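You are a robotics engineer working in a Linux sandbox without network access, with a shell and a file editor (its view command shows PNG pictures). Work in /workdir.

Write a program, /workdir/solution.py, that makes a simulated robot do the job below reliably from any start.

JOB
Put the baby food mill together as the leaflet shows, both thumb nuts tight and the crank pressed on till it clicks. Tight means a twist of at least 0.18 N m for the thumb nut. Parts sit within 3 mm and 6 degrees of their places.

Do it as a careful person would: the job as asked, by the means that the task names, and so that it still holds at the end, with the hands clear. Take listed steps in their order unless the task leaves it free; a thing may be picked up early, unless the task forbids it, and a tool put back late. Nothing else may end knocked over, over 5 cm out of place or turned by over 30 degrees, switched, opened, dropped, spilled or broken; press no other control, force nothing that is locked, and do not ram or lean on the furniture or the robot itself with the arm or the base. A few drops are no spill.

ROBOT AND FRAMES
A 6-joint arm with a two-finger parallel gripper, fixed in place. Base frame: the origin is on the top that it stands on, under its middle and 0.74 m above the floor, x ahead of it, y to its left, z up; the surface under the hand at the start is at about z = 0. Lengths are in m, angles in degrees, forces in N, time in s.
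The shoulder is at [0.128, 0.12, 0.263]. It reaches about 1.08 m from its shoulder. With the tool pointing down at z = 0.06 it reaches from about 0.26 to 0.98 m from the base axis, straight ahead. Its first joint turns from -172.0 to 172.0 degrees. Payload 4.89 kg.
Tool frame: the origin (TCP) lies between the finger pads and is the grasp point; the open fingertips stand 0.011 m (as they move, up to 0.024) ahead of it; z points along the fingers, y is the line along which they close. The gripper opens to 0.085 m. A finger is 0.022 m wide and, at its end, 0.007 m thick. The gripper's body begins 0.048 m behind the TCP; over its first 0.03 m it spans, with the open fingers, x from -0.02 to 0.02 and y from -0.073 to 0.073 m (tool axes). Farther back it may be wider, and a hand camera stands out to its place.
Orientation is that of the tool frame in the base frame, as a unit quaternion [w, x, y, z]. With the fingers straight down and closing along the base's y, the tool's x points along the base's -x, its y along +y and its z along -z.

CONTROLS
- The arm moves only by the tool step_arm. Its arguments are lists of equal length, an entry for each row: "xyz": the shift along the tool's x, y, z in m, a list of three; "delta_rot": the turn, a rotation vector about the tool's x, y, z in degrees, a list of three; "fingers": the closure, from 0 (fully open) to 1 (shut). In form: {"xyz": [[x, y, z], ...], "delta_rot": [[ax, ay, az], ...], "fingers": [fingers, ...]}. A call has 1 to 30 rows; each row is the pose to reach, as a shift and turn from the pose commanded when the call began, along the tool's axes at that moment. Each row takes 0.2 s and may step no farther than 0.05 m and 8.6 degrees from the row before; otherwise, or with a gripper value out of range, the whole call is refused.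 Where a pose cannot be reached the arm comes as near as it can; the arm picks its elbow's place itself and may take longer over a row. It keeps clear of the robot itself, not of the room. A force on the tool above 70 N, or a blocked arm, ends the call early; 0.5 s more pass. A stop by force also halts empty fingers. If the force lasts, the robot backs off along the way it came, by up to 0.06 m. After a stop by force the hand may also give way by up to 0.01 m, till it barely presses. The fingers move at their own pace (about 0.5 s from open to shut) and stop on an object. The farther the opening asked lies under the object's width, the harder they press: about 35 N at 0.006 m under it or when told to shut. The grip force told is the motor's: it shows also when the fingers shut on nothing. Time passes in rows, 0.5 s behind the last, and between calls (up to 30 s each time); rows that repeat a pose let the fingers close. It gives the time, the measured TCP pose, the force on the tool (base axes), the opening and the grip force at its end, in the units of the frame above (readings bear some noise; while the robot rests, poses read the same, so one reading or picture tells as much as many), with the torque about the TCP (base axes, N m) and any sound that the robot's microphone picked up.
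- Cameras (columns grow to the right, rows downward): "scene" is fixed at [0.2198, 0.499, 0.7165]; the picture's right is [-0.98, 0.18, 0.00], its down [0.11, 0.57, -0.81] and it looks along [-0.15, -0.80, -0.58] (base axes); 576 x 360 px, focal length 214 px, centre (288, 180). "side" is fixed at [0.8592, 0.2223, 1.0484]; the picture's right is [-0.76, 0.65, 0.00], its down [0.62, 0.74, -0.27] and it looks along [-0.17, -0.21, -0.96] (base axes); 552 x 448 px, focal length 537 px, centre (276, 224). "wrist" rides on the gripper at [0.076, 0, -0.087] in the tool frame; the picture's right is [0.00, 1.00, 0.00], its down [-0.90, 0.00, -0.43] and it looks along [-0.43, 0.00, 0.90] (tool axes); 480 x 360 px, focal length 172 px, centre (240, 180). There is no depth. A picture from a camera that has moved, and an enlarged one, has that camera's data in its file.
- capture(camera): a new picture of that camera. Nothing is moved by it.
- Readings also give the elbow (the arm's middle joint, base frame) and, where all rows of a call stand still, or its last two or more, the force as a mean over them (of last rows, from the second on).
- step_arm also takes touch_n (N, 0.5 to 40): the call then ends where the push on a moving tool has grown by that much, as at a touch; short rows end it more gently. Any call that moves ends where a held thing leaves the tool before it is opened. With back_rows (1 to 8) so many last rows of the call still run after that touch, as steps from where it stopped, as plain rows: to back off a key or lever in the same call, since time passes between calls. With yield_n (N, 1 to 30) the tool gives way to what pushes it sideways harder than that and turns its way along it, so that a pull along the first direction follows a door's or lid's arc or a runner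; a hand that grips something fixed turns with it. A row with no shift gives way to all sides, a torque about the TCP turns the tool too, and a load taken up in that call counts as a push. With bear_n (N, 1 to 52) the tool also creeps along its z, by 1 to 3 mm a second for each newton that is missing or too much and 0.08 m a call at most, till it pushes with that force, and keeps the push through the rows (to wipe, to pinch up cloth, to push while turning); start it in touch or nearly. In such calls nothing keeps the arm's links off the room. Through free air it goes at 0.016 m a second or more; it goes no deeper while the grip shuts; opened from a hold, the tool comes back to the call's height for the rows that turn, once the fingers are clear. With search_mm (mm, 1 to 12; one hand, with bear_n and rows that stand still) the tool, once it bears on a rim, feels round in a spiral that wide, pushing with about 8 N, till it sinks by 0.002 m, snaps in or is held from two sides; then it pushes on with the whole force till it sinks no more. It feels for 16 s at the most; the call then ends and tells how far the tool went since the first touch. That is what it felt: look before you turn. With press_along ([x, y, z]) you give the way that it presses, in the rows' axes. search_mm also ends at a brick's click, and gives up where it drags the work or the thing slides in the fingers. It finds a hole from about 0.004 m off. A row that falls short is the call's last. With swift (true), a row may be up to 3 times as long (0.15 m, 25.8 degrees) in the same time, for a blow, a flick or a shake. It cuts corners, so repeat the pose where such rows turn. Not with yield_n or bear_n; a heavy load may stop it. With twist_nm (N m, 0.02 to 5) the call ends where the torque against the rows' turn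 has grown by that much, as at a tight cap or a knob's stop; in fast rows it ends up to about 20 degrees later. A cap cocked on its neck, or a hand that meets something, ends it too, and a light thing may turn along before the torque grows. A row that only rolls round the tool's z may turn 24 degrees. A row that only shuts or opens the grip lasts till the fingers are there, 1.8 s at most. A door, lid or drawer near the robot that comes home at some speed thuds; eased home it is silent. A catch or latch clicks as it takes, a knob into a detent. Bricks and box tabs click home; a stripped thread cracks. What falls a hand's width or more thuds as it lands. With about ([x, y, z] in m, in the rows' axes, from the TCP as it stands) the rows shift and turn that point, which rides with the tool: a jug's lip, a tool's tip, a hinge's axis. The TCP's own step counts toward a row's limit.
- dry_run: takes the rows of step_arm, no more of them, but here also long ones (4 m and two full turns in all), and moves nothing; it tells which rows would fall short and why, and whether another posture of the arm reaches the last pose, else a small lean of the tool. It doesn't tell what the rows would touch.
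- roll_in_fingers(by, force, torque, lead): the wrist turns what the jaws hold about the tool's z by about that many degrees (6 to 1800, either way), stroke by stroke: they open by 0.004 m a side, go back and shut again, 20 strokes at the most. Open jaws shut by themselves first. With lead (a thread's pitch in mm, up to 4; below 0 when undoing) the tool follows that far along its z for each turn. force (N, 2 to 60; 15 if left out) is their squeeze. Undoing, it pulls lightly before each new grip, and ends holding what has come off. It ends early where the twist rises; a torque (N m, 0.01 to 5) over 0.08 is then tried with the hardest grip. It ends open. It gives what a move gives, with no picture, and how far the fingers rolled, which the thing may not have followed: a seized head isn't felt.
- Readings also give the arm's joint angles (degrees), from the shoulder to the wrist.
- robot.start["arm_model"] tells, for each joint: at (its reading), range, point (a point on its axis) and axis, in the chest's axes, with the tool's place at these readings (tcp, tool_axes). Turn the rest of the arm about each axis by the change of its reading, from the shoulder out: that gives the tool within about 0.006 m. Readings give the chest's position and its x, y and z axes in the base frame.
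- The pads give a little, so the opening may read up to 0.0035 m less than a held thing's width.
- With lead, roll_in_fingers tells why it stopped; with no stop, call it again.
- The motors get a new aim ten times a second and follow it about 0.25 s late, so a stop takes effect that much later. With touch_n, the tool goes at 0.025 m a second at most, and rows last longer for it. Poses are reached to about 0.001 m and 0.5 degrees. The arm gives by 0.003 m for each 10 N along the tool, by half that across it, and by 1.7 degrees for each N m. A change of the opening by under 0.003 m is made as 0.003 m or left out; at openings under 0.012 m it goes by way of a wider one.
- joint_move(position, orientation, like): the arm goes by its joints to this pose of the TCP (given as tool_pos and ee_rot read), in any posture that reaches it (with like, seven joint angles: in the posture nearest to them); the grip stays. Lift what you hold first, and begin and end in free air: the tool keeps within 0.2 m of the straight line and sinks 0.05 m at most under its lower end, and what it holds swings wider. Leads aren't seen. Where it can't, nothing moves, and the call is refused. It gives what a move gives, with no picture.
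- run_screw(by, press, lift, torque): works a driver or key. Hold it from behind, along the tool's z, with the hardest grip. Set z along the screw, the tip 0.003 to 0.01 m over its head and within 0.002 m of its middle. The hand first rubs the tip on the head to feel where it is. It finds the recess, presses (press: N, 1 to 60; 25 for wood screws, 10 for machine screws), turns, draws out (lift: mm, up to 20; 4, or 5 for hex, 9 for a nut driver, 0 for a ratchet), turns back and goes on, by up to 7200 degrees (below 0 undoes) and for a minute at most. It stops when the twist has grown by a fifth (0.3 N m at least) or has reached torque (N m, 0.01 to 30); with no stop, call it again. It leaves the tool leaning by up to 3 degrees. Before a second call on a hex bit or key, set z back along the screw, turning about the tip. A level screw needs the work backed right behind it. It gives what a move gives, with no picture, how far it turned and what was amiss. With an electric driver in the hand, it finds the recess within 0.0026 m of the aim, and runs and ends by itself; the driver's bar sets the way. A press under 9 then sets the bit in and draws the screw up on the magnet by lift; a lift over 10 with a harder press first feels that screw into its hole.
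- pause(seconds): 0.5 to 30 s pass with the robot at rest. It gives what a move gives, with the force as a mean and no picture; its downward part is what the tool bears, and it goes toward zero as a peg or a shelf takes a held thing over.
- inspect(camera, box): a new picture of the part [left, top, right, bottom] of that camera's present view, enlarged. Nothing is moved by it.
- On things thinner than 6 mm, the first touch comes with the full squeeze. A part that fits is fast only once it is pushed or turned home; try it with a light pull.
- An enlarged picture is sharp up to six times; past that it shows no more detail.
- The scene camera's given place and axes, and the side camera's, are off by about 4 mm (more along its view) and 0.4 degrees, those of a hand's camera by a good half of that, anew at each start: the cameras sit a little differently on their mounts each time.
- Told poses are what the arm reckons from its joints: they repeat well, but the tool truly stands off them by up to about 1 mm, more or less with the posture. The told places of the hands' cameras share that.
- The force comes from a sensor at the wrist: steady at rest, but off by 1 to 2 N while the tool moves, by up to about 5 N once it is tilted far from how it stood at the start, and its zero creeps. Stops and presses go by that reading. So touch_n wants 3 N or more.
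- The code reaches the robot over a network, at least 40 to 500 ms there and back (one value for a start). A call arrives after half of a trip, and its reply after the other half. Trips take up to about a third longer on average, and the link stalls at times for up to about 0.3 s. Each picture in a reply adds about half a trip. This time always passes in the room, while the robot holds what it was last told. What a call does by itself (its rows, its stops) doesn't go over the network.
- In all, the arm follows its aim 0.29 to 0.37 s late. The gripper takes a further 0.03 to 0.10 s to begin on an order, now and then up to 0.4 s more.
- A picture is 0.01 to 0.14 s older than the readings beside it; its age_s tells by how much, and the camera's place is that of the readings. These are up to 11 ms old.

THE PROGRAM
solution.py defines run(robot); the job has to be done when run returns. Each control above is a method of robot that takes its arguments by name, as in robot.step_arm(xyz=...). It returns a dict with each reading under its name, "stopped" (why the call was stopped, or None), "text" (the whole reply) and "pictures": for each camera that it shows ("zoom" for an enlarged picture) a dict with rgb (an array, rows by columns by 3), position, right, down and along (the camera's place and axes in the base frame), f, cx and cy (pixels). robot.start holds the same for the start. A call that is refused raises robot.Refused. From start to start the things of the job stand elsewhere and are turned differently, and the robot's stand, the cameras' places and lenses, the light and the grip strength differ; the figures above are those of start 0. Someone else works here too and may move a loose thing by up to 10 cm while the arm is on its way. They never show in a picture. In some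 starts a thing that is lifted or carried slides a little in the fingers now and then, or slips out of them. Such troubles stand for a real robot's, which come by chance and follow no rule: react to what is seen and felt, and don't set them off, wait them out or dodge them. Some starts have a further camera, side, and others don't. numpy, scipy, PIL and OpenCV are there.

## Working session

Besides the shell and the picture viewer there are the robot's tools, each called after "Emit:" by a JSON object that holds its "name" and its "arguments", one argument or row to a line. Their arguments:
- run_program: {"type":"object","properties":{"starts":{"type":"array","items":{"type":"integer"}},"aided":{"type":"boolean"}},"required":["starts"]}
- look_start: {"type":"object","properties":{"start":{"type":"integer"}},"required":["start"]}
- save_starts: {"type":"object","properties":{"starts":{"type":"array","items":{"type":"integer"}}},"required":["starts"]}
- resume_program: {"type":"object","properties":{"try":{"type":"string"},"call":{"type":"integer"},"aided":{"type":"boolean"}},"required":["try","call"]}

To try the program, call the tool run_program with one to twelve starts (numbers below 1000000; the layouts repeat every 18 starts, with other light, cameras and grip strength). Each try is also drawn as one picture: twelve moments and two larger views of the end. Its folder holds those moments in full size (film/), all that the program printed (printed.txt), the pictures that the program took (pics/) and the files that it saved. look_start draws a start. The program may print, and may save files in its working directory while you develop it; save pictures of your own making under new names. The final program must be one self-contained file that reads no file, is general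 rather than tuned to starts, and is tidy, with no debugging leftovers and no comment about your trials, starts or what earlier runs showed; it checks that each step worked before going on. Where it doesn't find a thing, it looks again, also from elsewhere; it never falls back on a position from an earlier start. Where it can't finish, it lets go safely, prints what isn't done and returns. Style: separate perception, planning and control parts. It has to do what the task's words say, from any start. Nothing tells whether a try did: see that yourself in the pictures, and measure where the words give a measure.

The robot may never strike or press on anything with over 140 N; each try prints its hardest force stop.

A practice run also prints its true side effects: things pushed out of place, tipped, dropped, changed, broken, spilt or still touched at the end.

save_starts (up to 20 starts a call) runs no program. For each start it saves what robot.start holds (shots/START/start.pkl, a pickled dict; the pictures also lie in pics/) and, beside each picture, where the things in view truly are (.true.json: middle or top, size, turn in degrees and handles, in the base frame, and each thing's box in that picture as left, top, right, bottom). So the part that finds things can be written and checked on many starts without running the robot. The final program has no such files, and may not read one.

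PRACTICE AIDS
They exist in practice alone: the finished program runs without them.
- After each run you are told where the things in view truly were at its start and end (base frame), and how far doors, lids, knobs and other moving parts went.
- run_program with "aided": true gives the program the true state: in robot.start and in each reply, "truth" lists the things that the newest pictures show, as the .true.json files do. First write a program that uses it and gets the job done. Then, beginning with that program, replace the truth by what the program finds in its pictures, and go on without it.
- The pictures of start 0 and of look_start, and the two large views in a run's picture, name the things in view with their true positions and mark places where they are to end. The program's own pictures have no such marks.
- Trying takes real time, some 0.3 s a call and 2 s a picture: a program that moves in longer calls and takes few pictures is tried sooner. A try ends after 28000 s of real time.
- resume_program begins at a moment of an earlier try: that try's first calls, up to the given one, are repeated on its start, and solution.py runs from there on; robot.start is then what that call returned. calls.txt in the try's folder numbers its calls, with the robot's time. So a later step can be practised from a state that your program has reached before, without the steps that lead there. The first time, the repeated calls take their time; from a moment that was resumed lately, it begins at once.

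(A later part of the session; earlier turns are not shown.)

```bash
cd /workdir; cat dev/src/40_eyes.py dev/src/50_plan.py
```

```text
# =====================================================================================
# Perception: what is known of the things, kept up to date with the wrist camera
# =====================================================================================

SHORT_SLIDES = ([shift(z=0.004), shift(z=0.009), shift(x=0.004), shift(x=-0.004)]
                + [turn(axis, angle) for axis in (Y, Z) for angle in (-10, -4, 4, 10)])
LONG_SLIDES = [shift(z=depth) @ turn(Y, swing) @ turn(X, droop)
               for depth in (0.007, 0.014) for swing in (-18, -8, 0, 8, 18) for droop in (-6, 0, 6)]


class Eyes:
    """Takes the pictures. Knows the things on the table, the mill among them, and the part in the fingers.

    The table lies between the places at which parts have been found. Furniture may stand in the unseen space.
    """

    def __init__(self, robot, arm):
        self.robot, self.arm = robot, arm
        self.correction = np.eye(4)
        self.wood = np.array([0.22, 0.35])
        self.things, self.lost, self.places = [], [], []
        self.unseen = low_space()
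        self.held = None

    def look(self, points=None, margin=0.01):
        """A view of all that the camera sees, or an enlarged one round some points."""
        box = None if points is None else self.box_round(points, margin)
        if box is None:
            view = View(self.robot.capture(camera="wrist")["pictures"]["wrist"], self.correction)
            wood = wood_chroma(view)
            self.wood = self.wood if wood is None else wood
        else:
            view = View(self.robot.inspect(camera="wrist", box=box)["pictures"]["zoom"], self.correction)
        view.colours = colour_shares(view, self.wood)
        view.hand = hand_mesh(self.arm.gap)
        return view

    def look_at_held(self):
        return self.look(apply(self.arm.tool, self.held.cloud))

    def box_round(self, points, margin):
        """The part of the whole picture that holds the points, or None if that is nearly all of it."""
        whole = View(self.robot.start["pictures"]["wrist"], np.eye(4))
        seen = apply(inverse(self.arm.tool @ MOUNT @ self.correction), points)
        pixels = np.clip(whole.pixels(seen), 0, whole.size)
        share = ((np.ptp(pixels, axis=0) + 2 * margin * whole.f / np.median(norm(seen))) / whole.size).max()
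        if share > 0.9:
            return None
        size = whole.size * max(share, 1 / 6)
        corner = np.clip((pixels.min(0) + pixels.max(0) - size) / 2, 0, whole.size - size)
        return [int(value) for value in np.round([*corner, *(corner + size)])]

    def screen(self, views, subject=None):
        """Set all that is known, but for the subject, as the views' screens."""
        for view in views:
            view.screens = [(view.hand, view.tool)]
            view.screens += [(thing.kind.mesh, thing.pose) for thing in self.things if thing is not subject]
            if self.held not in (None, subject):
                view.screens.append((self.held.kind.mesh, view.tool @ self.held.pose))
        return views

    def calibrate(self, landmark=None, views=()):
        """Find how the camera sits on its mount from the open finger pads, and from views of a standing thing.

        Tells whether they were made out well.
        """
        def landmark_from(view):
            return lambda values: inverse(view.tool @ MOUNT @ nudge(values)) @ landmark.pose @ nudge(values[6:])

        pads = self.look(apply(self.arm.tool, OPEN_PADS.vertices), 0.006)
        tracks = [(OPEN_PADS, pads, lambda values: inverse(MOUNT @ nudge(values)))]
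        tracks += [(landmark.kind.mesh, view, landmark_from(view)) for view in self.screen(views, landmark)]
        fit = align(tracks, [0.002, 0.002, 0.003, 0.2, 0.2, 0.2, 0.003, 0.003, 0.0005, 0.05, 0.05, 1],
                    [0.006, 0.003, 0.0015, 0.0008, 0.0005])
        if fit.support > 0.6:
            self.correction = nudge(fit.values)
        return fit.support > 0.6

    def identify(self, kind, pose, doubt, subject=None):
        """Try a guess at a resting thing's pose on an enlarged view; gives its merit (0 if false) and the true pose."""
        view, = self.screen([self.look(apply(pose, kind.cloud), doubt + 0.008)], subject)
        pose, fit = fit_turning(view, kind, pose, doubt)
        score, shown = likeness(view, kind, pose)
        least_support, least_shown = (0.78, 0.6) if kind is LEAFLET else (0.45 if score > 0.55 else 0.58, 0.4)
        true = fit.support > least_support and (subject is not None or (shown > least_shown and score > 0.35))
        return true * (fit.support + max(score, 0) / 2), pose

    def confirm(self, thing, doubt):
        """Refine the pose of a thing on the table, or count it as lost; tells whether it is where it was."""
        merit, pose = self.identify(thing.kind, thing.pose, doubt, thing)
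        if merit:
            thing.pose = pose
        else:
            self.lose(thing)
        return merit > 0

    def expect(self, thing, doubt):
        """Refine the pose of a thing that plans rest on, which must be much the same."""
        before = thing.pose
        if not (self.confirm(thing, doubt) and thing.kind.alike(before, thing.pose)):
            raise Mishap(f"the {thing.kind.name} is not where it was")

    def lose(self, thing):
        self.things.remove(thing)
        self.lost.append(thing)

    def regain(self, thing):
        self.lost.remove(thing)
        self.things.append(thing)
        if thing.kind is not LEAFLET:
            self.places.append(thing.middle * [1, 1, 0])

    def neighbours(self, part):
        """The other loose parts that lie within the fingers' span of a part, nearest first."""
        tree = cKDTree(part.cloud)
        gaps = {thing: tree.query(thing.cloud)[0].min() for thing in self.things if thing.kind.grasps}
        return sorted((thing for thing in gaps if thing is not part and gaps[thing] < 0.07), key=gaps.get)

    def take(self, thing):
        """Note that the fingers have shut on a thing."""
        self.things.remove(thing)
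        thing.pose, self.held = inverse(self.arm.tool) @ thing.pose, thing

    def let_go(self):
        """Note that the held part has left the fingers, and return it."""
        thing, self.held = self.held, None
        thing.pose = self.arm.tool @ thing.pose
        self.things.append(thing)
        return thing

    def take_stock(self, view):
        """Give up the things that a wide view shows to be gone, and search it for the lost ones, large ones first."""
        self.unseen = not_seen_through(view, self.unseen)
        strays = any(thing.kind.grasps for thing in self.lost)
        for thing in list(self.things):
            if view.shows(thing.cloud) and (thing.kind.grasps or not strays):
                if absence(self.screen([view], thing)[0], thing) > 0.3:
                    self.confirm(thing, 0.008)
        below = view.pose[:3, 3] * [1, 1, 0]
        for thing in largest_first(self.lost):
            best, pose = 0.0, None
            if not thing.kind.grasps and view.shows(thing.cloud):
                best, pose = self.identify(thing.kind, thing.pose, 0.012, thing)
            for guess in proposals(self.screen([view])[0], thing.kind, below, 1.2 * view.pose[2, 3]):
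                if best < 1.2:
                    found = self.identify(thing.kind, guess, max(0.006, thing.kind.size / 25))
                    best, pose = max((best, pose), found, key=lambda pair: pair[0])
            if best:
                turned = abs(wrap(heading(pose[:3, 0]) - heading(thing.pose[:3, 0]))) > 90
                thing.pose = pose @ turn(Z, 180 * (turned and thing.kind.period == 180 and tilt_of(pose) < 5))
                self.regain(thing)

    def trace(self, thing, views, hunch):
        """Make out a lost part, however it lies, in close views round the pose that it may have."""
        pose = pin_down(thing.kind, self.screen(views), self.things, hunch)
        if pose is not None:
            thing.pose = pose
            self.regain(thing)
            for neighbour in self.neighbours(thing):
                self.confirm(neighbour, 0.005)

    def fit_mill(self, views, mill, pivot):
        """Refine the mill's pose, most truly at a point of it; it counts as lost if it is not made out."""
        level = shift(*mill.pose[:3, 3]) @ turn(Z, heading(mill.pose[:3, 0]))
        guesses = [shift(*0.007 * way) @ level for way in (X, -X, Y, -Y)]
        pose, fit = refine(mill.kind.mesh, level, self.screen(views, mill), level @ shift(*pivot),
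                           [0.003, 0.003, 0.001, 0.2, 0.2, 1.0], [0.005, 0.003, 0.0015, 0.001], guesses)
        if fit.support < 0.5:
            self.lose(mill)
            raise Mishap(f"the {mill.kind.name} is not where it was")
        mill.pose = pose

    def fit_held(self, views):
        """Refine the held part's pose in the tool frame; tells whether it was made out."""
        tool, mesh = views[0].tool, self.held.kind.mesh
        pads = tool @ shift(z=fingertip(self.arm.gap) - 0.008)
        pose = before = tool @ self.held.pose
        for slides, doubt in ((SHORT_SLIDES, 1), (LONG_SLIDES, 3)):
            guesses = [pads @ slide @ inverse(pads) @ before for slide in slides]
            priors = doubt * np.array([0.0015, 0.0008, 0.0015, 1.5, 4, 4])
            pose, fit = refine(mesh, pose, self.screen(views, self.held), pads, priors,
                               [0.004, 0.002, 0.001, 0.0007], guesses)
            if fit.support > 0.65:
                break
        if fit.support > 0.5:
            self.held.pose = inverse(tool) @ pose
        return fit.support > 0.5

    def fit_seated(self, views, part, seat):
        """Refine the pose of a part that should be at a seat; it counts as lost if it is not made out there."""
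        guesses = [shift(z=rise) @ seat for rise in (-0.005, 0.005)]
        part.pose, fit = refine(part.kind.mesh, seat, self.screen(views, part), seat,
                                [0.001, 0.001, 0.002, 1, 1, 4], [0.004, 0.002, 0.001, 0.0007], guesses)
        if fit.support < 0.5:
            self.lose(part)
            raise Mishap(f"the {part.kind.name} can't be made out at its seat")

# =====================================================================================
# Planning: postures, clearances, paths and grasps
# =====================================================================================

BACK_OFF = 0.06
LIFT = 0.035
MOST_SLANT = 63
BRIM = 0.07
ELBOW_ROOM = 0.01
MOST_RESTS = 5


@dataclass
class Posture:
    bearing: float
    stretch: float
    roll: float
    swerve: float
    limbs: list


@dataclass
class Move:
    """A part is taken with a grasp from its start pose to a goal, which may be its final one."""

    start: np.ndarray
    grasp: Grasp
    goal: np.ndarray
    final: bool


class Linkage:
    """The arm's links, for the posture (elbow up) in which it holds the tool at a pose."""

    FULL_STRETCH = 0.985

    def __init__(self, start):
        model = start["arm_model"]
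        base, shoulder, _, elbow, wrist, knuckle, flange = np.array(model["point"])
        side, link_axis, tool_axis = np.array(model["axis"])[[1, 5, 6]]
        self.base = base + start["chest position"]
        self.offsets = [(point - base) @ side for point in (shoulder, elbow, knuckle)]
        self.upper, self.fore = norm(np.cross([elbow - shoulder, wrist - elbow], side))
        self.link = abs((flange - knuckle) @ link_axis)
        self.hand = (model["tcp"] - knuckle) @ tool_axis

    def posture(self, tool):
        along = tool[:3, 2]
        hub = tool[:3, 3] - self.hand * along
        x, y, _ = hub - self.base
        bearing = np.arctan2(y, x) - np.arcsin(min(1.0, self.offsets[2] / np.hypot(x, y)))
        out = np.array([np.cos(bearing), np.sin(bearing), 0])
        side = np.cross(Z, out)
        link = unit(np.cross(along, side))
        wrist = hub - self.link * link - self.offsets[2] * side
        span = norm(wrist - self.base)
        bend = np.arccos(np.clip((self.upper ** 2 + span ** 2 - self.fore ** 2) / (2 * self.upper * span), -1, 1))
        rise = np.arctan2(wrist[2] - self.base[2], (wrist - self.base) @ out) + bend
        elbow = self.base + self.upper * (np.cos(rise) * out + np.sin(rise) * Z)
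        limbs = [(self.base, self.base + 0.165 * side, 0.062),
                 (self.base + self.offsets[0] * side, elbow + self.offsets[0] * side, 0.056),
                 (elbow, elbow + self.offsets[0] * side, 0.075),
                 (elbow + self.offsets[1] * side, wrist + self.offsets[1] * side, 0.047),
                 (wrist - 0.01 * side, wrist + self.offsets[2] * side, 0.048),
                 (hub - (self.link + 0.02) * link, hub, 0.048),
                 (hub - 0.02 * along, hub + 0.11 * along, 0.048)]
        roll = np.degrees(np.arctan2(np.cross(tool[:3, 0], link) @ along, -link @ tool[:3, 0]))
        swerve = np.degrees(np.arcsin(abs(along @ side)))
        return Posture(np.degrees(bearing), span / (self.upper + self.fore), roll, swerve, limbs)

    def tool_at(self, bearing, reach, rise, attitude):
        """The tool's pose with the first joint at a bearing and the wrist that far out and up from the shoulder."""
        hub = shift(*self.base) @ turn(Z, bearing) @ shift(reach, self.offsets[2], rise)
        return hub @ attitude @ shift(z=self.hand)

    def within_reach(self, tool):
        """The pose, drawn in toward the base as far as the arm needs."""
        inward = shift(*unit((self.base - tool[:3, 3]) * [1, 1, 0]) * 0.004)
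        for _ in range(150):
            if self.posture(tool).stretch <= self.FULL_STRETCH:
                break
            tool = inward @ tool
        return tool

    def vantage(self, point, distance, yaw=0.0, tilt=5.0):
        """A pose of the tool from which the camera has a point in the clear part of its picture."""
        tool = turn(Z, heading(point) + yaw) @ turn(Y, tilt) @ DOWN
        sight = apply(tool @ MOUNT, distance * unit(np.array([0, -0.2, 1])))
        return self.within_reach(placed(tool, point - sight))


class Planner:
    """Plans among the things as they stand now. Slack is the room to spare beyond each body's own margin.

    The table lies between the places and the things' feet. Farther than a brim beyond that and the robot's stand,
    unseen space counts as furniture.
    """

    def __init__(self, linkage, things, places, unseen):
        self.linkage = linkage
        self.points = np.concatenate([thing.cloud for thing in things] + [[[0, 0, -1.0]]])
        self.tree = cKDTree(self.points)
        self.table = np.array([*places, *self.points[np.abs(self.points[:, 2]) < 0.01]]).reshape(-1, 3)
        stand = linkage.base + 0.12 * np.array([X, Y, -X, -Y])
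        self.furniture = cKDTree(unseen[outside(unseen, np.concatenate([self.table, stand])) > BRIM])
        self.costs = {}

    @cached_property
    def footprints(self):
        return cKDTree(self.points * [1, 1, 0])

    def too_low(self, a, b, radius):
        """Whether a link would come too near the table or the furniture round it."""
        lowest = min(a[2], b[2]) - radius
        if lowest > FURNITURE + GRAIN:
            return False
        gaps = self.furniture.query(np.linspace(a, b, 9), distance_upper_bound=radius + GRAIN)[0]
        return lowest < 0.015 or np.isfinite(gaps).any()

    def slack(self, tool, gap, load=None):
        """The least slack of hand, arm and load to the things; -1 if any of them would be too near the table."""
        spans = np.array(finger_spans(gap) + BODY_SPANS) * MM
        margins = np.array([0.002] * 6 + [0.006] * 3)
        centres, halves = spans.mean(2), np.ptp(spans, axis=2) / 2
        if (apply(tool, centres)[:, 2] - halves @ np.abs(tool[2, :3]) < margins - 0.0012).any():
            return -1.0
        local = apply(inverse(tool), self.points)
        local = local[norm(local - [0.01, 0, -0.06]) < 0.17]
        gaps = norm(np.maximum(np.abs(local[:, None] - centres) - halves, 0)) - margins
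        least = gaps.min(initial=0.04)
        for a, b, radius in self.linkage.posture(tool).limbs:
            if self.too_low(a, b, radius):
                return -1.0
            points = self.points[self.points[:, 2] > min(a[2], b[2]) - radius - 0.06] - a
            share = np.clip(points @ (b - a) / norm(b - a) ** 2, 0, 1)
            least = min(least, norm(points - share[:, None] * (b - a)).min(initial=1) - radius - 0.012)
        if load is not None:
            carried = apply(tool @ load.pose, load.kind.cloud[::2])
            least = min(least, self.tree.query(carried, distance_upper_bound=0.05)[0].min() - 0.003,
                        carried[:, 2].min())
        return float(least)

    def arch(self, start, goal, height):
        """Three runs of poses: up from the start to a height, across with the wrist unwinding, and down to the goal."""
        def line(a, b):
            return [between(a, b, share) for share in np.linspace(0, 1, int(strides(a, b, 0.02, 6)) + 2)]

        tops = [self.linkage.within_reach(at_height(pose, max(height, pose[2, 3]))) for pose in (start, goal)]
        rolls = [self.linkage.posture(pose).roll for pose in tops]
        unrolled = [pose @ turn(Z, -roll) for pose, roll in zip(tops, rolls)]
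        bearings = np.unwrap([heading(pose[:3, 3]) for pose in tops], period=360)
        ahead = [turn(Z, -bearing) @ pose for pose, bearing in zip(unrolled, bearings)]
        count = int(max(strides(*unrolled, 0.02, 6), abs(rolls[1] - rolls[0]) / 6)) + 2
        across = [turn(Z, np.interp(share, (0, 1), bearings)) @ between(*ahead, share)
                  @ turn(Z, np.interp(share, (0, 1), rolls)) for share in np.linspace(0, 1, count)]
        runs = line(start, tops[0]), across, line(tops[1], goal)
        return [[self.linkage.within_reach(pose) for pose in run] for run in runs]

    def path(self, start, goal, gap, load=None, lowest=0.0):
        """The lowest clear way between two poses of the tool that crosses over at a given height or above."""
        floor = min(0.0, self.slack(start, gap, load), self.slack(goal, gap, load)) - 0.002
        best, best_slack = None, floor
        for height in np.arange(np.clip(min(start[2, 3], goal[2, 3]), lowest, 0.5), 0.53, 0.03):
            up, across, down = self.arch(start, goal, height)
            if any(self.slack(pose, gap, load) < floor for pose in up + down):
                continue
            least = min(self.slack(pose, gap, load) for pose in across)
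            if least > best_slack + 0.002:
                best, best_slack = up + across + down, least
            if least > 0.022:
                break
        if best is None:
            raise Mishap("no clear way for the arm")
        return best

    def cost(self, tool, width, rise):
        """How awkward it is to come to a grasp along the fingers and to lift from it; infinite if it can't be done."""
        if tool[2, 2] > -np.cos(np.radians(MOST_SLANT)):
            return np.inf
        key = np.round(tool[:3] * [50, 50, 50, 500]).astype(int).tobytes()
        if key not in self.costs:
            self.costs[key] = self.reckon_cost(tool, width, rise)
        return self.costs[key]

    def reckon_cost(self, tool, width, rise):
        poses = [tool, tool @ shift(z=-BACK_OFF / 2), tool @ shift(z=-BACK_OFF), shift(z=rise) @ tool]
        postures = [self.linkage.posture(pose) for pose in poses]
        stretch, roll = max(posture.stretch for posture in postures), abs(postures[0].roll)
        if stretch > Linkage.FULL_STRETCH or roll > 165 or postures[0].swerve > 62:
            return np.inf
        least = 1.0
        for pose in poses:
            least = min(least, self.slack(pose, width + SPARE_GAP))
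            if least < 0:
                return np.inf
        return 3 * ramp(-least, -0.012, 0) + 3 * ramp(stretch, 0.94, 0.985) + (roll / 110) ** 2

    def free_spots(self, thing, count=10):
        """Clear spots on the table for setting a part down, best first."""
        (left, near, _), (right, far, _) = self.table.min(0), self.table.max(0)
        spots = np.array([[x, y, 0] for x in np.arange(left, right, 0.01) for y in np.arange(near, far, 0.01)])
        room, depth = self.footprints.query(spots)[0], -outside(spots, self.table)
        merit = np.minimum(room - thing.kind.size / 2, 0.10) + np.minimum(depth, 0.03) - 0.4 * abs(norm(spots) - 0.72)
        roomy = (depth > 0) & (room > np.ptp(thing.kind.cloud[:, :2], axis=0).min() / 2 + ELBOW_ROOM)
        chosen = []
        for spot in spots[roomy][np.argsort(-merit[roomy])]:
            if len(chosen) < count and all(norm(spot - other) > 0.055 for other in chosen):
                chosen.append(spot)
        return chosen

    def rests(self, thing):
        """For one free spot after another, the poses in which a part can be set down.

        At last they come again with those in which it leans, or lies as it does now.
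        """
        kind = thing.kind
        choices = kind.rests, kind.rests + [kind.grounded(pose) for pose in (*kind.leans, thing.pose)]
        for ways, spot in itertools.product(choices, self.free_spots(thing)):
            poses = [shift(*spot) @ turn(Z, yaw) @ way for way in ways for yaw in ANY_YAW]
            poses = [pose for pose in poses
                     if self.footprints.query(apply(pose, kind.cloud) * [1, 1, 0])[0].min() > ELBOW_ROOM]
            if poses:
                yield poses

    def transfer(self, thing, seats, rise, failures):
        """The next move of a part toward one of the seats: to the seat, or to a rest from which to take it anew.

        A grasp costs more for each time that it has failed.
        """
        grasps, guises = thing.kind.grasps, thing.kind.guises(thing.pose)
        own = np.array([grasp.cost + failures[grasp] for grasp in grasps])

        def costs_at(poses):
            return np.array([[self.cost(pose @ grasp.tool, grasp.width, LIFT) for grasp in grasps] for pose in poses])

        picking = costs_at(guises)[:, None] + own
        seating = np.array([[self.cost(seat @ grasp.tool, grasp.width, rise) if grasp.true else np.inf
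                             for grasp in grasps] for seat in seats])
        for rests in itertools.chain([[]], self.rests(thing) if np.isfinite(picking).any() else []):
            resting, onward = costs_at(rests).reshape(-1, len(grasps)), seating
            for _ in range(MOST_RESTS):
                leaving = (resting + own + onward.min(0)).min(1)
                onward = np.concatenate([seating, resting + leaving[:, None] + 6])
            total = picking + onward
            if np.isfinite(total).any():
                guise, goal, grasp = np.unravel_index(total.argmin(), total.shape)
                return Move(guises[guise], grasps[grasp], (seats + rests)[goal], goal < len(seats))
        return None

    def parking(self, held, tool, width):
        """The handiest pose in which to set down a part that is in the fingers, upright if that can be."""
        for rests in self.rests(Thing(held.kind, tool @ held.pose)):
            costs = [self.cost(shift(z=0.004) @ rest @ inverse(held.pose), width, LIFT) + tilt_of(rest) / 10
                     for rest in rests]
            if np.isfinite(costs).any():
                return rests[np.argmin(costs)]
        raise Mishap(f"there is no place to set the {held.kind.name} down")

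    def upright_tool(self, pose, height, width, yaws):
        """The handiest pose of the tool straight over a part, with the fingertips at a height (m) above its foot."""
        level = shift(*pose[:3, 3]) @ turn(Z, heading(pose[:3, 0]))
        tools = [level @ shift(z=height + fingertip(width)) @ turn(Z, yaw) @ DOWN for yaw in yaws]
        costs = [self.cost(tool, width, LIFT) for tool in tools]
        if not np.isfinite(costs).any():
            raise Mishap("the hand has no room over the mill")
        return tools[np.argmin(costs)]
```

```bash
cd /workdir; cat dev/src/20_parts.py; cat dev/build.sh; cat dev/footer.py
```

```text
# =====================================================================================
# Models: the hand, the parts of the mill, and the leaflet's steps
# =====================================================================================

PALE, GREEN, ORANGE, DARK = range(4)
DOWN = turn(Y, 180)
FULL_GAP = 0.085
SPARE_GAP = 0.014
STUD_X = 82
ANY_YAW = tuple(range(0, 360, 15))
HALF_YAWS = ANY_YAW[:12]


def camera_mount():
    """The wrist camera's design pose in the tool frame."""
    cos, sin = np.cos(np.radians(25.5)), np.sin(np.radians(25.5))
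    return np.array([[0, -cos, -sin, 0.0757], [1, 0, 0, 0], [0, -sin, cos, -0.0864], [0, 0, 0, 1]])


MOUNT = camera_mount()
OPEN_PADS = Mesh((DARK, *[block((-10.92, 10.92), (side * near, side * far), (-25.93, 7.92))
                          for side in (-1, 1) for near, far in ((42.62, 44.14), (44.14, 49.23))]))


def fingertip(gap):
    """How far the fingertips stand ahead of the TCP at this opening."""
    return np.sqrt(0.0575 ** 2 - (gap / 2 - 0.0057) ** 2) - 0.033


def finger_spans(gap):
    """The x, y and z spans in mm, in the tool frame, of boxes round the pads and the links that carry them."""
    inner, tip = gap / 2 / MM, fingertip(gap) / MM
    one = [((-11, 11), (inner, inner + 7.5), (tip - 38, tip)),
           ((-14, 14), (inner + 2, inner + 15), (tip - 45, tip - 28)),
           ((-20, 20), (inner, inner + 32), (tip - 70, tip - 42))]
    return one + [(xs, (-ys[1], -ys[0]), zs) for xs, ys, zs in one]


BODY_SPANS = [((-20, 20), (-73, 73), (-78, -48)), ((-42, 42), (-73, 73), (-160, -70)),
              ((40, 105), (-32, 32), (-130, -68))]


def hand_mesh(gap):
    """What the wrist camera sees of the hand."""
    palm = [((-36, 36), (-40, 40), (-100, -66)), ((-20, 20), (-80, 80), (-100, -55))]
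    return Mesh((DARK, *[block(*spans) for spans in finger_spans(gap) + palm]))


@dataclass(eq=False)
class Grasp:
    """The tool's pose in a part's frame, the width between the pads, and how much it is to be avoided.

    Only a true grasp holds the part well enough to put it on its pins.
    """

    tool: np.ndarray
    width: float
    cost: float
    true: bool = False


def grasps_from_above(tip, width, yaws, pitches=(0, 10, -10, 20, -20), lean=0):
    """Grasps across y with the fingertips down at a point (mm), turned by each yaw about the part's axis."""
    width *= MM
    return [Grasp(turn(Z, yaw) @ shift(*np.array(tip) * MM) @ turn(X, lean) @ DOWN @ turn(Z, flip)
                  @ shift(z=-0.011 * abs(np.sin(np.radians(pitch)))) @ turn(Y, pitch) @ shift(z=-fingertip(width)),
                  width, abs(pitch) / 10, True)
            for yaw in yaws for flip in (0, 180) for pitch in pitches]


def grasps_aslant(middle, width, reach, yaws, slants=(30, 40, 45, 50, 60, 75, 90)):
    """Grasps across y, slanted from an upright line through a point (mm); they serve to stand a lying part up.

    The corners of the pads pass that line by the reach (mm).
    """
    width *= MM
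    result = []
    for yaw, slant, flip in itertools.product(yaws, slants, (0, 180)):
        corner = 0.011 * np.cos(np.radians(slant))
        tip = shift(*np.array(middle) * MM) @ turn(Z, yaw) @ shift(abs(corner) - reach * MM, 0, -corner)
        result.append(Grasp(tip @ turn(Y, slant) @ DOWN @ turn(Z, flip) @ shift(z=-fingertip(width)),
                            width, 3 + abs(slant - 45) / 15))
    return result


def grasps_endways(height, reach, yaws=ANY_YAW):
    """Grasps by the two ends of a round part of this height (mm); the fingertips pass its axis by the reach (mm)."""
    width = height * MM
    return [Grasp(shift(z=width / 2) @ turn(Z, yaw) @ turn(X, 90) @ turn(Z, flip)
                  @ shift(z=reach * MM - fingertip(width)), width, 6) for yaw in yaws for flip in (0, 180)]


def makeshift(grasps, pose):
    """The same grasps moved by a pose; they only serve to take a part from an awkward place."""
    return [Grasp(pose @ grasp.tool, grasp.width, grasp.cost + 3) for grasp in grasps]


def overturned(height):
    """The pose that stands a part of this height (mm) on its head."""
    return shift(z=height * MM) @ turn(X, 180)


@dataclass(eq=False)
class Kind:
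    """A kind of thing: its shape, the turn after which it looks the same (0 if round), and how to take it.

    Tumbles are the turns that lay it down in other ways, and leans those from which it rights itself. Marks are
    points at which it is printed in green. A reversible thing is the same either way up; a finned one is round but
    for two lugs or blades.
    """

    name: str
    mesh: Mesh
    period: float
    grasps: tuple = ()
    tumbles: tuple = ()
    leans: tuple = ()
    marks: tuple = ()
    reversible: bool = False
    finned: bool = False

    @cached_property
    def size(self):
        return float(np.ptp(self.mesh.vertices, axis=0).max())

    @cached_property
    def middle(self):
        return (self.mesh.vertices.min(0) + self.mesh.vertices.max(0)) / 2

    @cached_property
    def cloud(self):
        """Points that stand for its surface when clearances are reckoned."""
        spacing = float(np.clip(self.size / 30, 0.004, 0.012))
        corners = np.unique(np.round(self.mesh.vertices / spacing * 2), axis=0, return_index=True)[1]
        return np.concatenate([self.mesh.scatter(spacing)[0], self.mesh.vertices[corners]])

    @cached_property
    def skin(self):
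        """Points that cover its surface closely, with their colours."""
        points, triangles = self.mesh.scatter(0.002)
        return points, self.mesh.colours[triangles]

    def alike(self, a, b):
        """Whether two poses are much the same for a thing of this shape."""
        off = inverse(a) @ b
        tilt = min(tilt_of(off), 180 - tilt_of(off)) if self.reversible else tilt_of(off)
        yaw = wrap(heading(off[:3, 0]), self.period) if self.period else 0
        return norm(apply(off, self.middle) - self.middle) < 0.004 + self.size / 25 and max(tilt, abs(yaw)) < 15

    def on_its_head(self, pose):
        return pose @ overturned(2 * self.middle[2] / MM)

    def guises(self, pose):
        """The ways up in which a pose may be taken; a round thing is turned about its axis to have x level."""
        poses = [pose, self.on_its_head(pose)] if self.reversible else [pose]
        return [pose @ turn(Z, 0 if self.period else heading(pose[2, :3]) - 90) for pose in poses]

    def plainest(self, pose):
        """The plainest pose that looks the same: right way up, not in the table, and at rest if it nearly is."""
        pose = min(self.guises(pose), key=tilt_of)
        for rest in self.rests:
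            level = shift(*apply(pose, self.middle)[:2]) @ turn(Z, heading((pose @ inverse(rest))[:3, 0])) @ rest
            if norm(apply(level, self.cloud) - apply(pose, self.cloud)).max() < 0.0045:
                return level
        return shift(z=max(0.0, -apply(pose, self.mesh.vertices)[:, 2].min())) @ pose

    def grounded(self, pose):
        """The pose with the same turn in which it touches the table with its middle over the origin."""
        return shift(*-apply(pose, self.middle)[:2], -apply(pose, self.mesh.vertices)[:, 2].min()) @ pose

    @cached_property
    def rests(self):
        """The poses in which it can stand or lie on the table, upright first."""
        return [self.grounded(pose) for pose in (np.eye(4), *self.tumbles)]

    def rests_in(self, pose):
        return any(norm(pose[2, :3] - rest[2, :3]) < 0.02 for rest in self.rests)


@dataclass(eq=False)
class Thing:
    kind: Kind
    pose: np.ndarray

    @property
    def middle(self):
        return apply(self.pose, self.kind.middle)

    @property
    def cloud(self):
        return apply(self.pose, self.kind.cloud)


def largest_first(things):
    return sorted(things, key=lambda thing: -thing.kind.size)


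PAGE = shift(0, -0.0965, 0.004) @ turn(X, 59.7)
LEAFLET = Kind("leaflet", Mesh((PALE, block((-210.5, 210.5), (-2.8, 300), (-3, 0), PAGE))), 360,
               marks=tuple(apply(PAGE, [x * MM, y * MM, 0]) for x, y in ((-54, 232), (-134, 123), (-176, 128))))

POT = Kind("pot", Mesh((
    PALE, prism(rounded(100, 75, 38.5), 0, 11.2),
    lathe([(58.8, 11.2), (58.8, 65.5), (55, 65.5), (55, 11.2)], sides=48, closed=True),
    *[lathe([(9.3, 11.2), (9.3, 112)], x, 24) for x in (-STUD_X, STUD_X)],
    *[lathe([(3, 112), (3, 140.5), (2, 142)], x, 16) for x in (-STUD_X, STUD_X)])), 180)

WALL_GRASPS = grasps_from_above((0, 58, 46), 2.7, range(-45, 46, 15), (0, 10, -10), lean=-20)
WALL_GRASPS += makeshift(grasps_from_above((0, 58.5, 51), 5, range(-52, 53, 13), (28, -28, 42, -42), -20), np.eye(4))
EAR_GRASPS = grasps_aslant((90, 0, 62), 26, 16, [0], (15, 30, 45, 60, 75, 90))
EAR_GRASPS += grasps_aslant((90, 0, 48), 26, 16, [0], (105, 120, 135, 150, 162))
EAR_GRASPS += makeshift(grasps_endways(12, 10, range(180, 361, 30)), shift(0.088, 0, 0.053))
HOPPER = Kind("hopper", Mesh(
    (GREEN, lathe([(38, 0), (48, 0), (48, 14), (66.4, 65), (63.6, 65), (45, 14), (45, 3), (38, 3)], 0, 48, True),
     *[block((side * 65, side * 102), (-13, 13), (53, 65)) for side in (-1, 1)],
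     *[mouth(3.5, x, 65) for x in (-STUD_X, STUD_X)])), 180,
    [replace(grasp, tool=turn(Z, yaw) @ grasp.tool) for yaw in (0, 180) for grasp in WALL_GRASPS + EAR_GRASPS],
    leans=[turn(Y, angle) for angle in (60, -60, 73, -73)], finned=True)

DISC = Kind("sieve disc", Mesh((
    PALE, lathe([(44, 0), (44, 2)], sides=48), lathe([(6, 2), (6, 16.4), (4.5, 18)], sides=24))), 0,
    grasps_from_above((0, 0, 4), 12, HALF_YAWS))

BLADE = [(12, 0), (17, 0), (-8.5, 23.8), (-12.3, 21)]
PADDLE = Kind("paddle", Mesh((
    PALE, lathe([(11.1, 0), (11.1, 30.2)], sides=24), lathe([(4, 30.2), (4, 84.5), (2.2, 88)], sides=16),
    mouth(6.5, 0, 0), *[prism(BLADE, 8.7, 37, turn(Z, yaw) @ turn(X, 90)) for yaw in (90, 270)])), 180,
    grasps_from_above((0, 0, 56), 8, HALF_YAWS)
    + grasps_aslant((0, 0, 47), 8, 7, ANY_YAW) + grasps_aslant((0, 0, 76), 8, 6, ANY_YAW[::2])
    + grasps_aslant((0, 0, 52), 8, 6, ANY_YAW, (105, 120)), finned=True)

SLEEVE_GRASPS = grasps_from_above((0, 0, 12), 19, HALF_YAWS)
SLEEVE = Kind("sleeve", Mesh((
    ORANGE, lathe([(9.5, 0), (9.5, 29)]), mouth(4.3, 0, 0), mouth(4.3, 0, 29))), 0,
    SLEEVE_GRASPS + makeshift(SLEEVE_GRASPS, shift(z=0.01)) + grasps_aslant((0, 0, 20), 19, 6.5, ANY_YAW)
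    + grasps_endways(29, 1), (turn(X, 90),), reversible=True)

BAR_GRASPS = grasps_from_above((0, 0, 1.8), 24, [0], (0, 8, -8, 16, -16))
BAR = Kind("bridge bar", Mesh((
    PALE, block((-100, 100), (-12, 12), (0, 8)),
    *[mouth(radius, x, z) for radius, x in ((3.5, -STUD_X), (4.5, 0), (3.5, STUD_X)) for z in (0, 8)])), 180,
    BAR_GRASPS + [grasp for x in (-0.06, -0.03, 0.03, 0.06) for grasp in makeshift(BAR_GRASPS, shift(x))],
    reversible=True)

NUT_GRASPS = grasps_from_above((0, 0, 3.5), 28, HALF_YAWS) + grasps_aslant((0, 0, 18), 28, 11.8, ANY_YAW)
NUT = Kind("thumb nut", Mesh((
    GREEN, lathe([(8, 0), (8, 5)], sides=24), lathe([(14.3, 5), (14.2, 14.2), (13.87, 15.2), (13.12, 16)]),
    mouth(3.25, 0, 0), mouth(3.25, 0, 16))), 0,
    NUT_GRASPS + makeshift(NUT_GRASPS, overturned(16)) + grasps_endways(16, 5), (turn(X, 90), turn(X, 180)))

CRANK = Kind("crank", Mesh(
    (ORANGE, lathe([(11, 0), (11, 18), (9, 20)]), block((8, 49), (-8, 8), (1, 7.5)), lathe([(8, 1), (8, 7.5)], 49, 24)),
    (PALE, lathe([(5.8, 7.5), (10.5, 16), (10.5, 37.5), (8.5, 40)], 49))), 360,
    grasps_from_above((0, 0, 4), 22, [0]) + grasps_aslant((49, 0, 27), 21, 8, (90, -90))
    + makeshift(grasps_aslant((0, 0, 27), 21, 8, ANY_YAW[::2], (0, 30, 60, 90)), shift(0.049))
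    + grasps_endways(20, 5, range(-30, 211, 15)),
    (turn(X, 90), turn(X, -90)))


@dataclass(eq=False)
class Step:
    """Where a part comes to rest in the pot's frame (mm), and how it gets there.

    It is centred on its guide. Rises count from the seat: at the edges its holes meet their pins, and at the clear
    rise it is above the whole mill. Fastening it takes it down by the travel. Its play is the share of an offset,
    as seen, that it may truly have. A blind step's part hides its pins from the camera.
    """

    name: str
    kind: Kind
    seat: tuple
    edges: tuple
    clear: float
    guide: Kind = POT
    holes: tuple = ((0, 0, 0),)
    travel: float = 0.0
    play: float = 0.25
    blind: bool = False

    @property
    def yaws(self):
        return (0, 180) if self.kind.period else ANY_YAW

    def misfit(self, seat, pose, lag=0.0):
        """How far a pose is from a seat, or from the way on that fastening takes it; 1 is as much as may pass."""
        off = inverse(seat) @ pose
        rise = max(off[2, 3] - lag, -self.travel - off[2, 3])
        yaw = wrap(heading(off[:3, 0])) if self.kind.period else 0
        return max(norm(off[:2, 3]) / 0.0022, rise / 0.0022, tilt_of(off) / 3.5, abs(yaw) / 4.5)


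STEPS = (
    Step("hopper on the studs", HOPPER, (0, 0, 59), (0.030,), 0.097, holes=((STUD_X, 0, 53), (-STUD_X, 0, 53))),
    Step("sieve disc in the hopper", DISC, (0, 0, 62), (0.011,), 0.094, HOPPER, play=0.5),
    Step("paddle on the disc's peg", PADDLE, (0, 0, 64), (0.016,), 0.092, DISC),
    Step("sleeve on the shaft", SLEEVE, (0, 0, 94.5), (0.0575,), 0.080, PADDLE),
    Step("bridge bar on the studs", BAR, (0, 0, 124), (0.028, 0.018), 0.050, holes=((STUD_X, 0, 0), (-STUD_X, 0, 0)),
         blind=True),
    Step("first thumb nut tight", NUT, (STUD_X, 0, 137.5), (0.0045,), 0.032, travel=0.0055),
    Step("second thumb nut tight", NUT, (-STUD_X, 0, 137.5), (0.0045,), 0.032, travel=0.0055),
    Step("crank pressed on", CRANK, (0, 0, 139.5), (0.0125,), 0.038, BAR, travel=0.0015),
)
cd /workdir/dev; if [ "$1" = final ]; then for f in src/*.py; do cat $f; [ $f != src/70_job.py ] && echo; done > ../solution.py; else cat src/*.py footer.py $1 > ../solution.py; fi; python -m py_compile ../solution.py; rm -rf ../__pycache__


# ---------------- development aids (not part of the final program) ----------------
import pickle as _pk, time as _tm, traceback as _tb, os as _os
_REPLAY = []; _RESUME = None
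_LOG = []; _N = [0]; _T = [0.0]; _CALLS = [0]
def _log(*a):
    with open('log.txt', 'a') as f: f.write('[%d %.0fs] ' % (_CALLS[0], _T[0]) + ' '.join(str(x) for x in a) + '\n')
def _p(T): return '(%.1f %.1f %.1f | yaw %.1f tilt %.1f)' % (*(T[:3, 3] * 1e3), heading(T[:3, 0]), tilt_of(T))
def _v(v): return '[' + ' '.join('%.2f' % x for x in np.array(v) * [1e3, 1e3, 1e3, 1, 1, 1]) + ']'
def _name(mesh):
    for k in (LEAFLET, POT, HOPPER, DISC, PADDLE, SLEEVE, BAR, NUT, CRANK):
        if k.mesh is mesh: return k.name.split()[-1]
    return 'mill'
_refine = refine
def refine(mesh, pose, views, *a, **k):
    new, fit = _refine(mesh, pose, views, *a, **k)
    _N[0] += 1
    _log('  fit#%d' % _N[0], _name(mesh), _p(new), 'd', _v(fit.values), 'sup %.2f n %d' % (fit.support, fit.points))
    ims = []
    for v in views:
        im = v.bgr.copy()
        for q in Outline(mesh, inverse(v.pose) @ new, v, 700, 5).pixels: cv2.circle(im, tuple(np.round(q).astype(int)), 1, (255, 0, 0), -1)
        ims.append(im)
    _os.makedirs('fits', exist_ok=True); cv2.imwrite('fits/%03d_%s.jpg' % (_N[0], _name(mesh)), np.hstack(ims))
    return new, fit
_vinit = View.__init__
def _vi(self, picture, correction):
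    _vinit(self, picture, correction); self.raw = (picture, correction); self.bgr = np.ascontiguousarray(np.asarray(picture['rgb'])[:, :, ::-1])
View.__init__ = _vi
def _wrap(cls, name, fmt):
    if not hasattr(cls, name): return
    old = getattr(cls, name)
    def new(self, *a, **k):
        t0 = _tm.process_time()
        try: r = old(self, *a, **k)
        except Mishap as e: _log('MISHAP in', name, e); raise
        try: msg = fmt(self, r, *a, **k)
        except Exception as e: msg = 'LOGFAIL %r' % e
        if msg: _log(name, msg, '(%.1fs cpu)' % (_tm.process_time() - t0))
        return r
    setattr(cls, name, new)
_like = likeness
_LAST = [None]
def likeness(view, kind, pose):
    _LAST[0] = _like(view, kind, pose); return _LAST[0]
_wrap(Eyes, 'identify', lambda s, r, kind, *a, **k: '%s like %.2f shown %.2f %s' % (kind.name, *_LAST[0], 'ok' if r[0] else 'REJECTED'))
_wrap(Eyes, 'calibrate', lambda s, r, *a: '%s %s' % (r, _v([*s.correction[:3, 3], *rotation_vector(s.correction)])))
_wrap(Eyes, 'lose', lambda s, r, t: t.kind.name)
_wrap(Job, 'inspect', lambda s, r, step, part, seat: '%s %s misfit %.2f' % (step.kind.name, _p(inverse(s.mill.pose) @ part.pose), s.misfit(step, seat, part.pose)))
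_wrap(Job, 'lower', lambda s, r, step, seat: '%s %s %s' % (step.kind.name, r, _p(inverse(s.mill.pose) @ s.arm.tool @ s.eyes.held.pose)))
_wrap(Arm, 'settle', lambda s, r, goal, pts: 'err %s' % np.round((apply(s.tool, pts) - apply(goal, pts))[:, :2].ravel() * 1e3, 2))
_wrap(Eyes, 'fit_held', lambda s, r, *a, **k: '%s %s' % (r, _p(s.held.pose)))
_wrap(Planner, 'transfer', lambda s, r, thing, *a: '%s NO WAY' % thing.kind.name if r is None else '%s t%.0f>t%.0f pick %s roll %.0f str %.3f -> %s roll %.0f final %s' % (thing.kind.name, tilt_of(r.start), tilt_of(r.goal), _p(r.start @ r.grasp.tool), s.linkage.posture(r.start @ r.grasp.tool).roll, s.linkage.posture(r.start @ r.grasp.tool).stretch, _p(r.goal @ r.grasp.tool), s.linkage.posture(r.goal @ r.grasp.tool).roll, r.final))
_wrap(Planner, 'path', lambda s, r, start, goal, gap, load=None, *a: 'top %.2f n %d slack %.3f' % (max(p[2, 3] for p in r), len(r), min(s.slack(p, gap, load) for p in r[::2])))
_wrap(Arm, 'feel', lambda s, r, *a, **k: 'left %.1f F %s %s' % (r * 1e3, s.force, (s.stopped or '')[:60]))
_wrap(Arm, 'grip', lambda s, r, g: '%.1f -> %.1f F %s' % (g * 1e3, s.gap * 1e3, s.force))
_KINDS = (LEAFLET, POT, HOPPER, DISC, PADDLE, SLEEVE, BAR, NUT, CRANK)
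_JOINED = []; _TRUTH = {}; _INJECT = [None]; _DROPS = {}; _STATE = None; _START = [None]; _JOB = [None]; _STEP = [0]
def _plain(things): return [(t.kind.name, t.pose) for t in things]
def _mill(joined):
    mesh = POT.mesh
    for i, pose in joined: mesh = mesh.joined(STEPS[i].kind.mesh, pose)
    return Kind('mill', mesh, 180) if joined else POT
def _things(plain, joined): return [Thing(_mill(joined) if n in ('mill', 'pot') else [k for k in _KINDS if k.name == n][0], p) for n, p in plain]
def _true(kind): return [(np.round(np.array(t['centre']) * 1e3), t.get('yaw'), t.get('tilt')) for t in _TRUTH.get(kind.name.split()[-1], [])]
_look = Eyes.look
def _lk(self, *a, **k):
    v = _look(self, *a, **k); v.raw += (self.wood, self.arm.gap); return v
Eyes.look = _lk
_rinit = Rummage.__init__
def _ri(self, kind, views, things, centre):
    _rinit(self, kind, views, things, centre); self.tag = 'rum_%d.pkl' % _CALLS[0]
    _pk.dump((kind.name, [v.raw for v in views], _plain(things), list(_JOINED), centre, _true(kind)), open(self.tag, 'wb'))
Rummage.__init__ = _ri
_wrap(Rummage, 'guesses', lambda s, r, *a, **k: '%s %s ' % (s.kind.name, s.tag) + ' '.join('%s t%.0f %.2f' % (np.round(apply(p, s.kind.middle) * 1e3), tilt_of(p), s.score(p)) for p in r[:3]))
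_wrap(Eyes, 'trace', lambda s, r, t, *a: '%s %s mid %s %s TRUE %s' % (t.kind.name, 'FOUND' if t in s.things else 'NOT FOUND', np.round(t.middle * 1e3), _p(t.pose), _true(t.kind)))
_join = Job.join
def _jn(self, step, part, seat): _join(self, step, part, seat); _JOINED.append((STEPS.index(step), self.seated[step.kind]))
Job.join = _jn
_do = Job.do
def _d(self, step):
    _STEP[0] = k = STEPS.index(step); e = self.eyes
    if _STATE and k < _STATE[1]: return True
    _pk.dump((_CALLS[0], _START[0], e.correction, e.wood, _plain(e.things), _plain(e.lost), list(_JOINED), e.places, self.arm.aim, self.arm.closure), open('state_%d.pkl' % k, 'wb'))
    _log('STEP', k, step.name)
    return _do(self, step)
Job.do = _d
_survey = Scout.survey
def _sv(self, mill):
    if not _STATE: return _survey(self, mill)
    e = self.eyes
    _CALLS[0], _, e.correction, e.wood, things, lost, joined, e.places, aim, self.arm.closure = _pk.load(open('/workdir/runs/%s/state_%d.pkl' % _STATE, 'rb'))
    _JOINED[:] = joined; e.things, e.lost = _things(things, joined), _things(lost, joined)
    for i, t in enumerate(e.things):
        if t.kind.name in ('mill', 'pot'): mill.kind, mill.pose = t.kind, t.pose; e.things[i] = mill
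    for i, pose in joined: _JOB[0].seated[STEPS[i].kind] = pose
    self.arm.read(self.arm.robot._r.start); self.arm.aim = aim
Scout.survey = _sv
_jinit = Job.__init__
def _ji(self, robot): _jinit(self, robot); _JOB[0] = self
Job.__init__ = _ji
_insert = Job.insert
def _ins(self, step, seat):
    if _DROPS.get(_STEP[0]):
        f = _DROPS[_STEP[0]].pop(0)
        if f <= 1: _INJECT[0] = f
        else: _LATER[0] = f - 1
    return _insert(self, step, seat)
Job.insert = _ins
_LATER = [None]; _sight = Job.sight; _G = np.random.default_rng(5)
def _si(self, *a):
    _sight(self, *a)
    if _LATER[0] is not None: _INJECT[0], _LATER[0] = _LATER[0], None
Job.sight = _si
class _Spy:
    def __init__(s, r): s._r = r
    def __getattr__(s, n):
        a = getattr(s._r, n)
        if n == 'start' and _REPLAY: return _REPLAY[0][2]
        if n == 'start' and _STATE: return _START[0]
        if n in ('start', 'Refused'): return a
        def call(**k):
            _CALLS[0] += 1
            if _CALLS[0] < len(_REPLAY):
                assert _REPLAY[_CALLS[0]][0] == n, ('replay differs', _CALLS[0], n)
                r = _REPLAY[_CALLS[0]][2]
            elif n == 'step_arm' and _INJECT[0] is not None:
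                m = max(1, int(_INJECT[0] * len(k['xyz']))); _INJECT[0] = None
                k = {q: (w + w[-1:] * 3)[:min(30, m + 3)] for q, w in k.items()}
                d = _G.normal(0, .003, 3) * [1, 1, 0]; k['xyz'] = k['xyz'][:m - 1] + [(np.array(k['xyz'][m - 1]) + d).tolist()] * (len(k['xyz']) - m + 1); k['delta_rot'] = k['delta_rot'][:m - 1] + [k['delta_rot'][m - 1]] * (len(k['xyz']) - m + 1)
                k['fingers'] = k['fingers'][:m] + [max(0, 1 - (_JOB[0].handler.width + 0.02) / FULL_GAP)] * (len(k['xyz']) - m)
                r = dict(a(**k)); r['stopped'] = 'INJECTED: the held thing left the tool'; _log('INJECTED at', r['tool_pos'])
            else: r = a(**k)
            seen = {}
            for t in r.get('truth') or []: seen.setdefault(t['name'].split()[-1], []).append(t)
            _TRUTH.update(seen)
            pass; _T[0] = r.get('t', _T[0])
            _pk.dump((n, k, r), open('calls.pkl', 'ab'))
            extra = [l for l in r['text'].split('\n') if n not in ('capture', 'inspect') and l.split(':')[0] not in ('t', 'tool_pos', 'ee_rot', 'contact_force', 'mean force', 'moment', 'finger_gap', 'grip_force', 'joint angles', 'elbow', 'chest position', 'chest axes') and not l.startswith('joints allow') and not l.startswith('strokes') and 'changed by as much as was asked' not in l]
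            if extra or n == 'roll_in_fingers' or 'bear_n' in k or 'twist_nm' in k: _log('  >>', n, {q: w for q, w in k.items() if q not in ('xyz', 'delta_rot', 'fingers')}, r['tool_pos'], 'gap', r['finger_gap'], 'F', r['contact_force'], 'M', r['moment'], ' / '.join(extra))
            return r
        return call
_print = print
import sys as _sys
def print(*a):
    if _sys.exc_info()[0] and not issubclass(_sys.exc_info()[0], Mishap): _log('BUG', _tb.format_exc())
    _log('PRINT', *a); _print(*a) if not _REPLAY else 0
_run = run
def run(robot):
    _START[0] = _pk.load(open('/workdir/runs/%s/state_%d.pkl' % _STATE, 'rb'))[1] if _STATE else dict(robot.start)
    if 'random' in _DROPS:
        g = np.random.default_rng(int(abs(_START[0]['tool_pos'][0] * 1e4)) + _DROPS['seed'])
        _DROPS.update({i: [g.uniform(*_DROPS['random'])] for i in _DROPS['steps']})
    if _RESUME:
        f = open('/workdir/runs/%s/calls.pkl' % _RESUME[0], 'rb'); _REPLAY.append(('start', {}, _pk.load(f)))
        for i in range(_RESUME[1]): _REPLAY.append(_pk.load(f))
    _pk.dump(_REPLAY[0][2] if _REPLAY else robot.start, open('calls.pkl', 'wb'))
    try: _run(_Spy(robot))
    except Exception: _log(_tb.format_exc()); _print(_tb.format_exc()[-200:])
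    _log('END')
```

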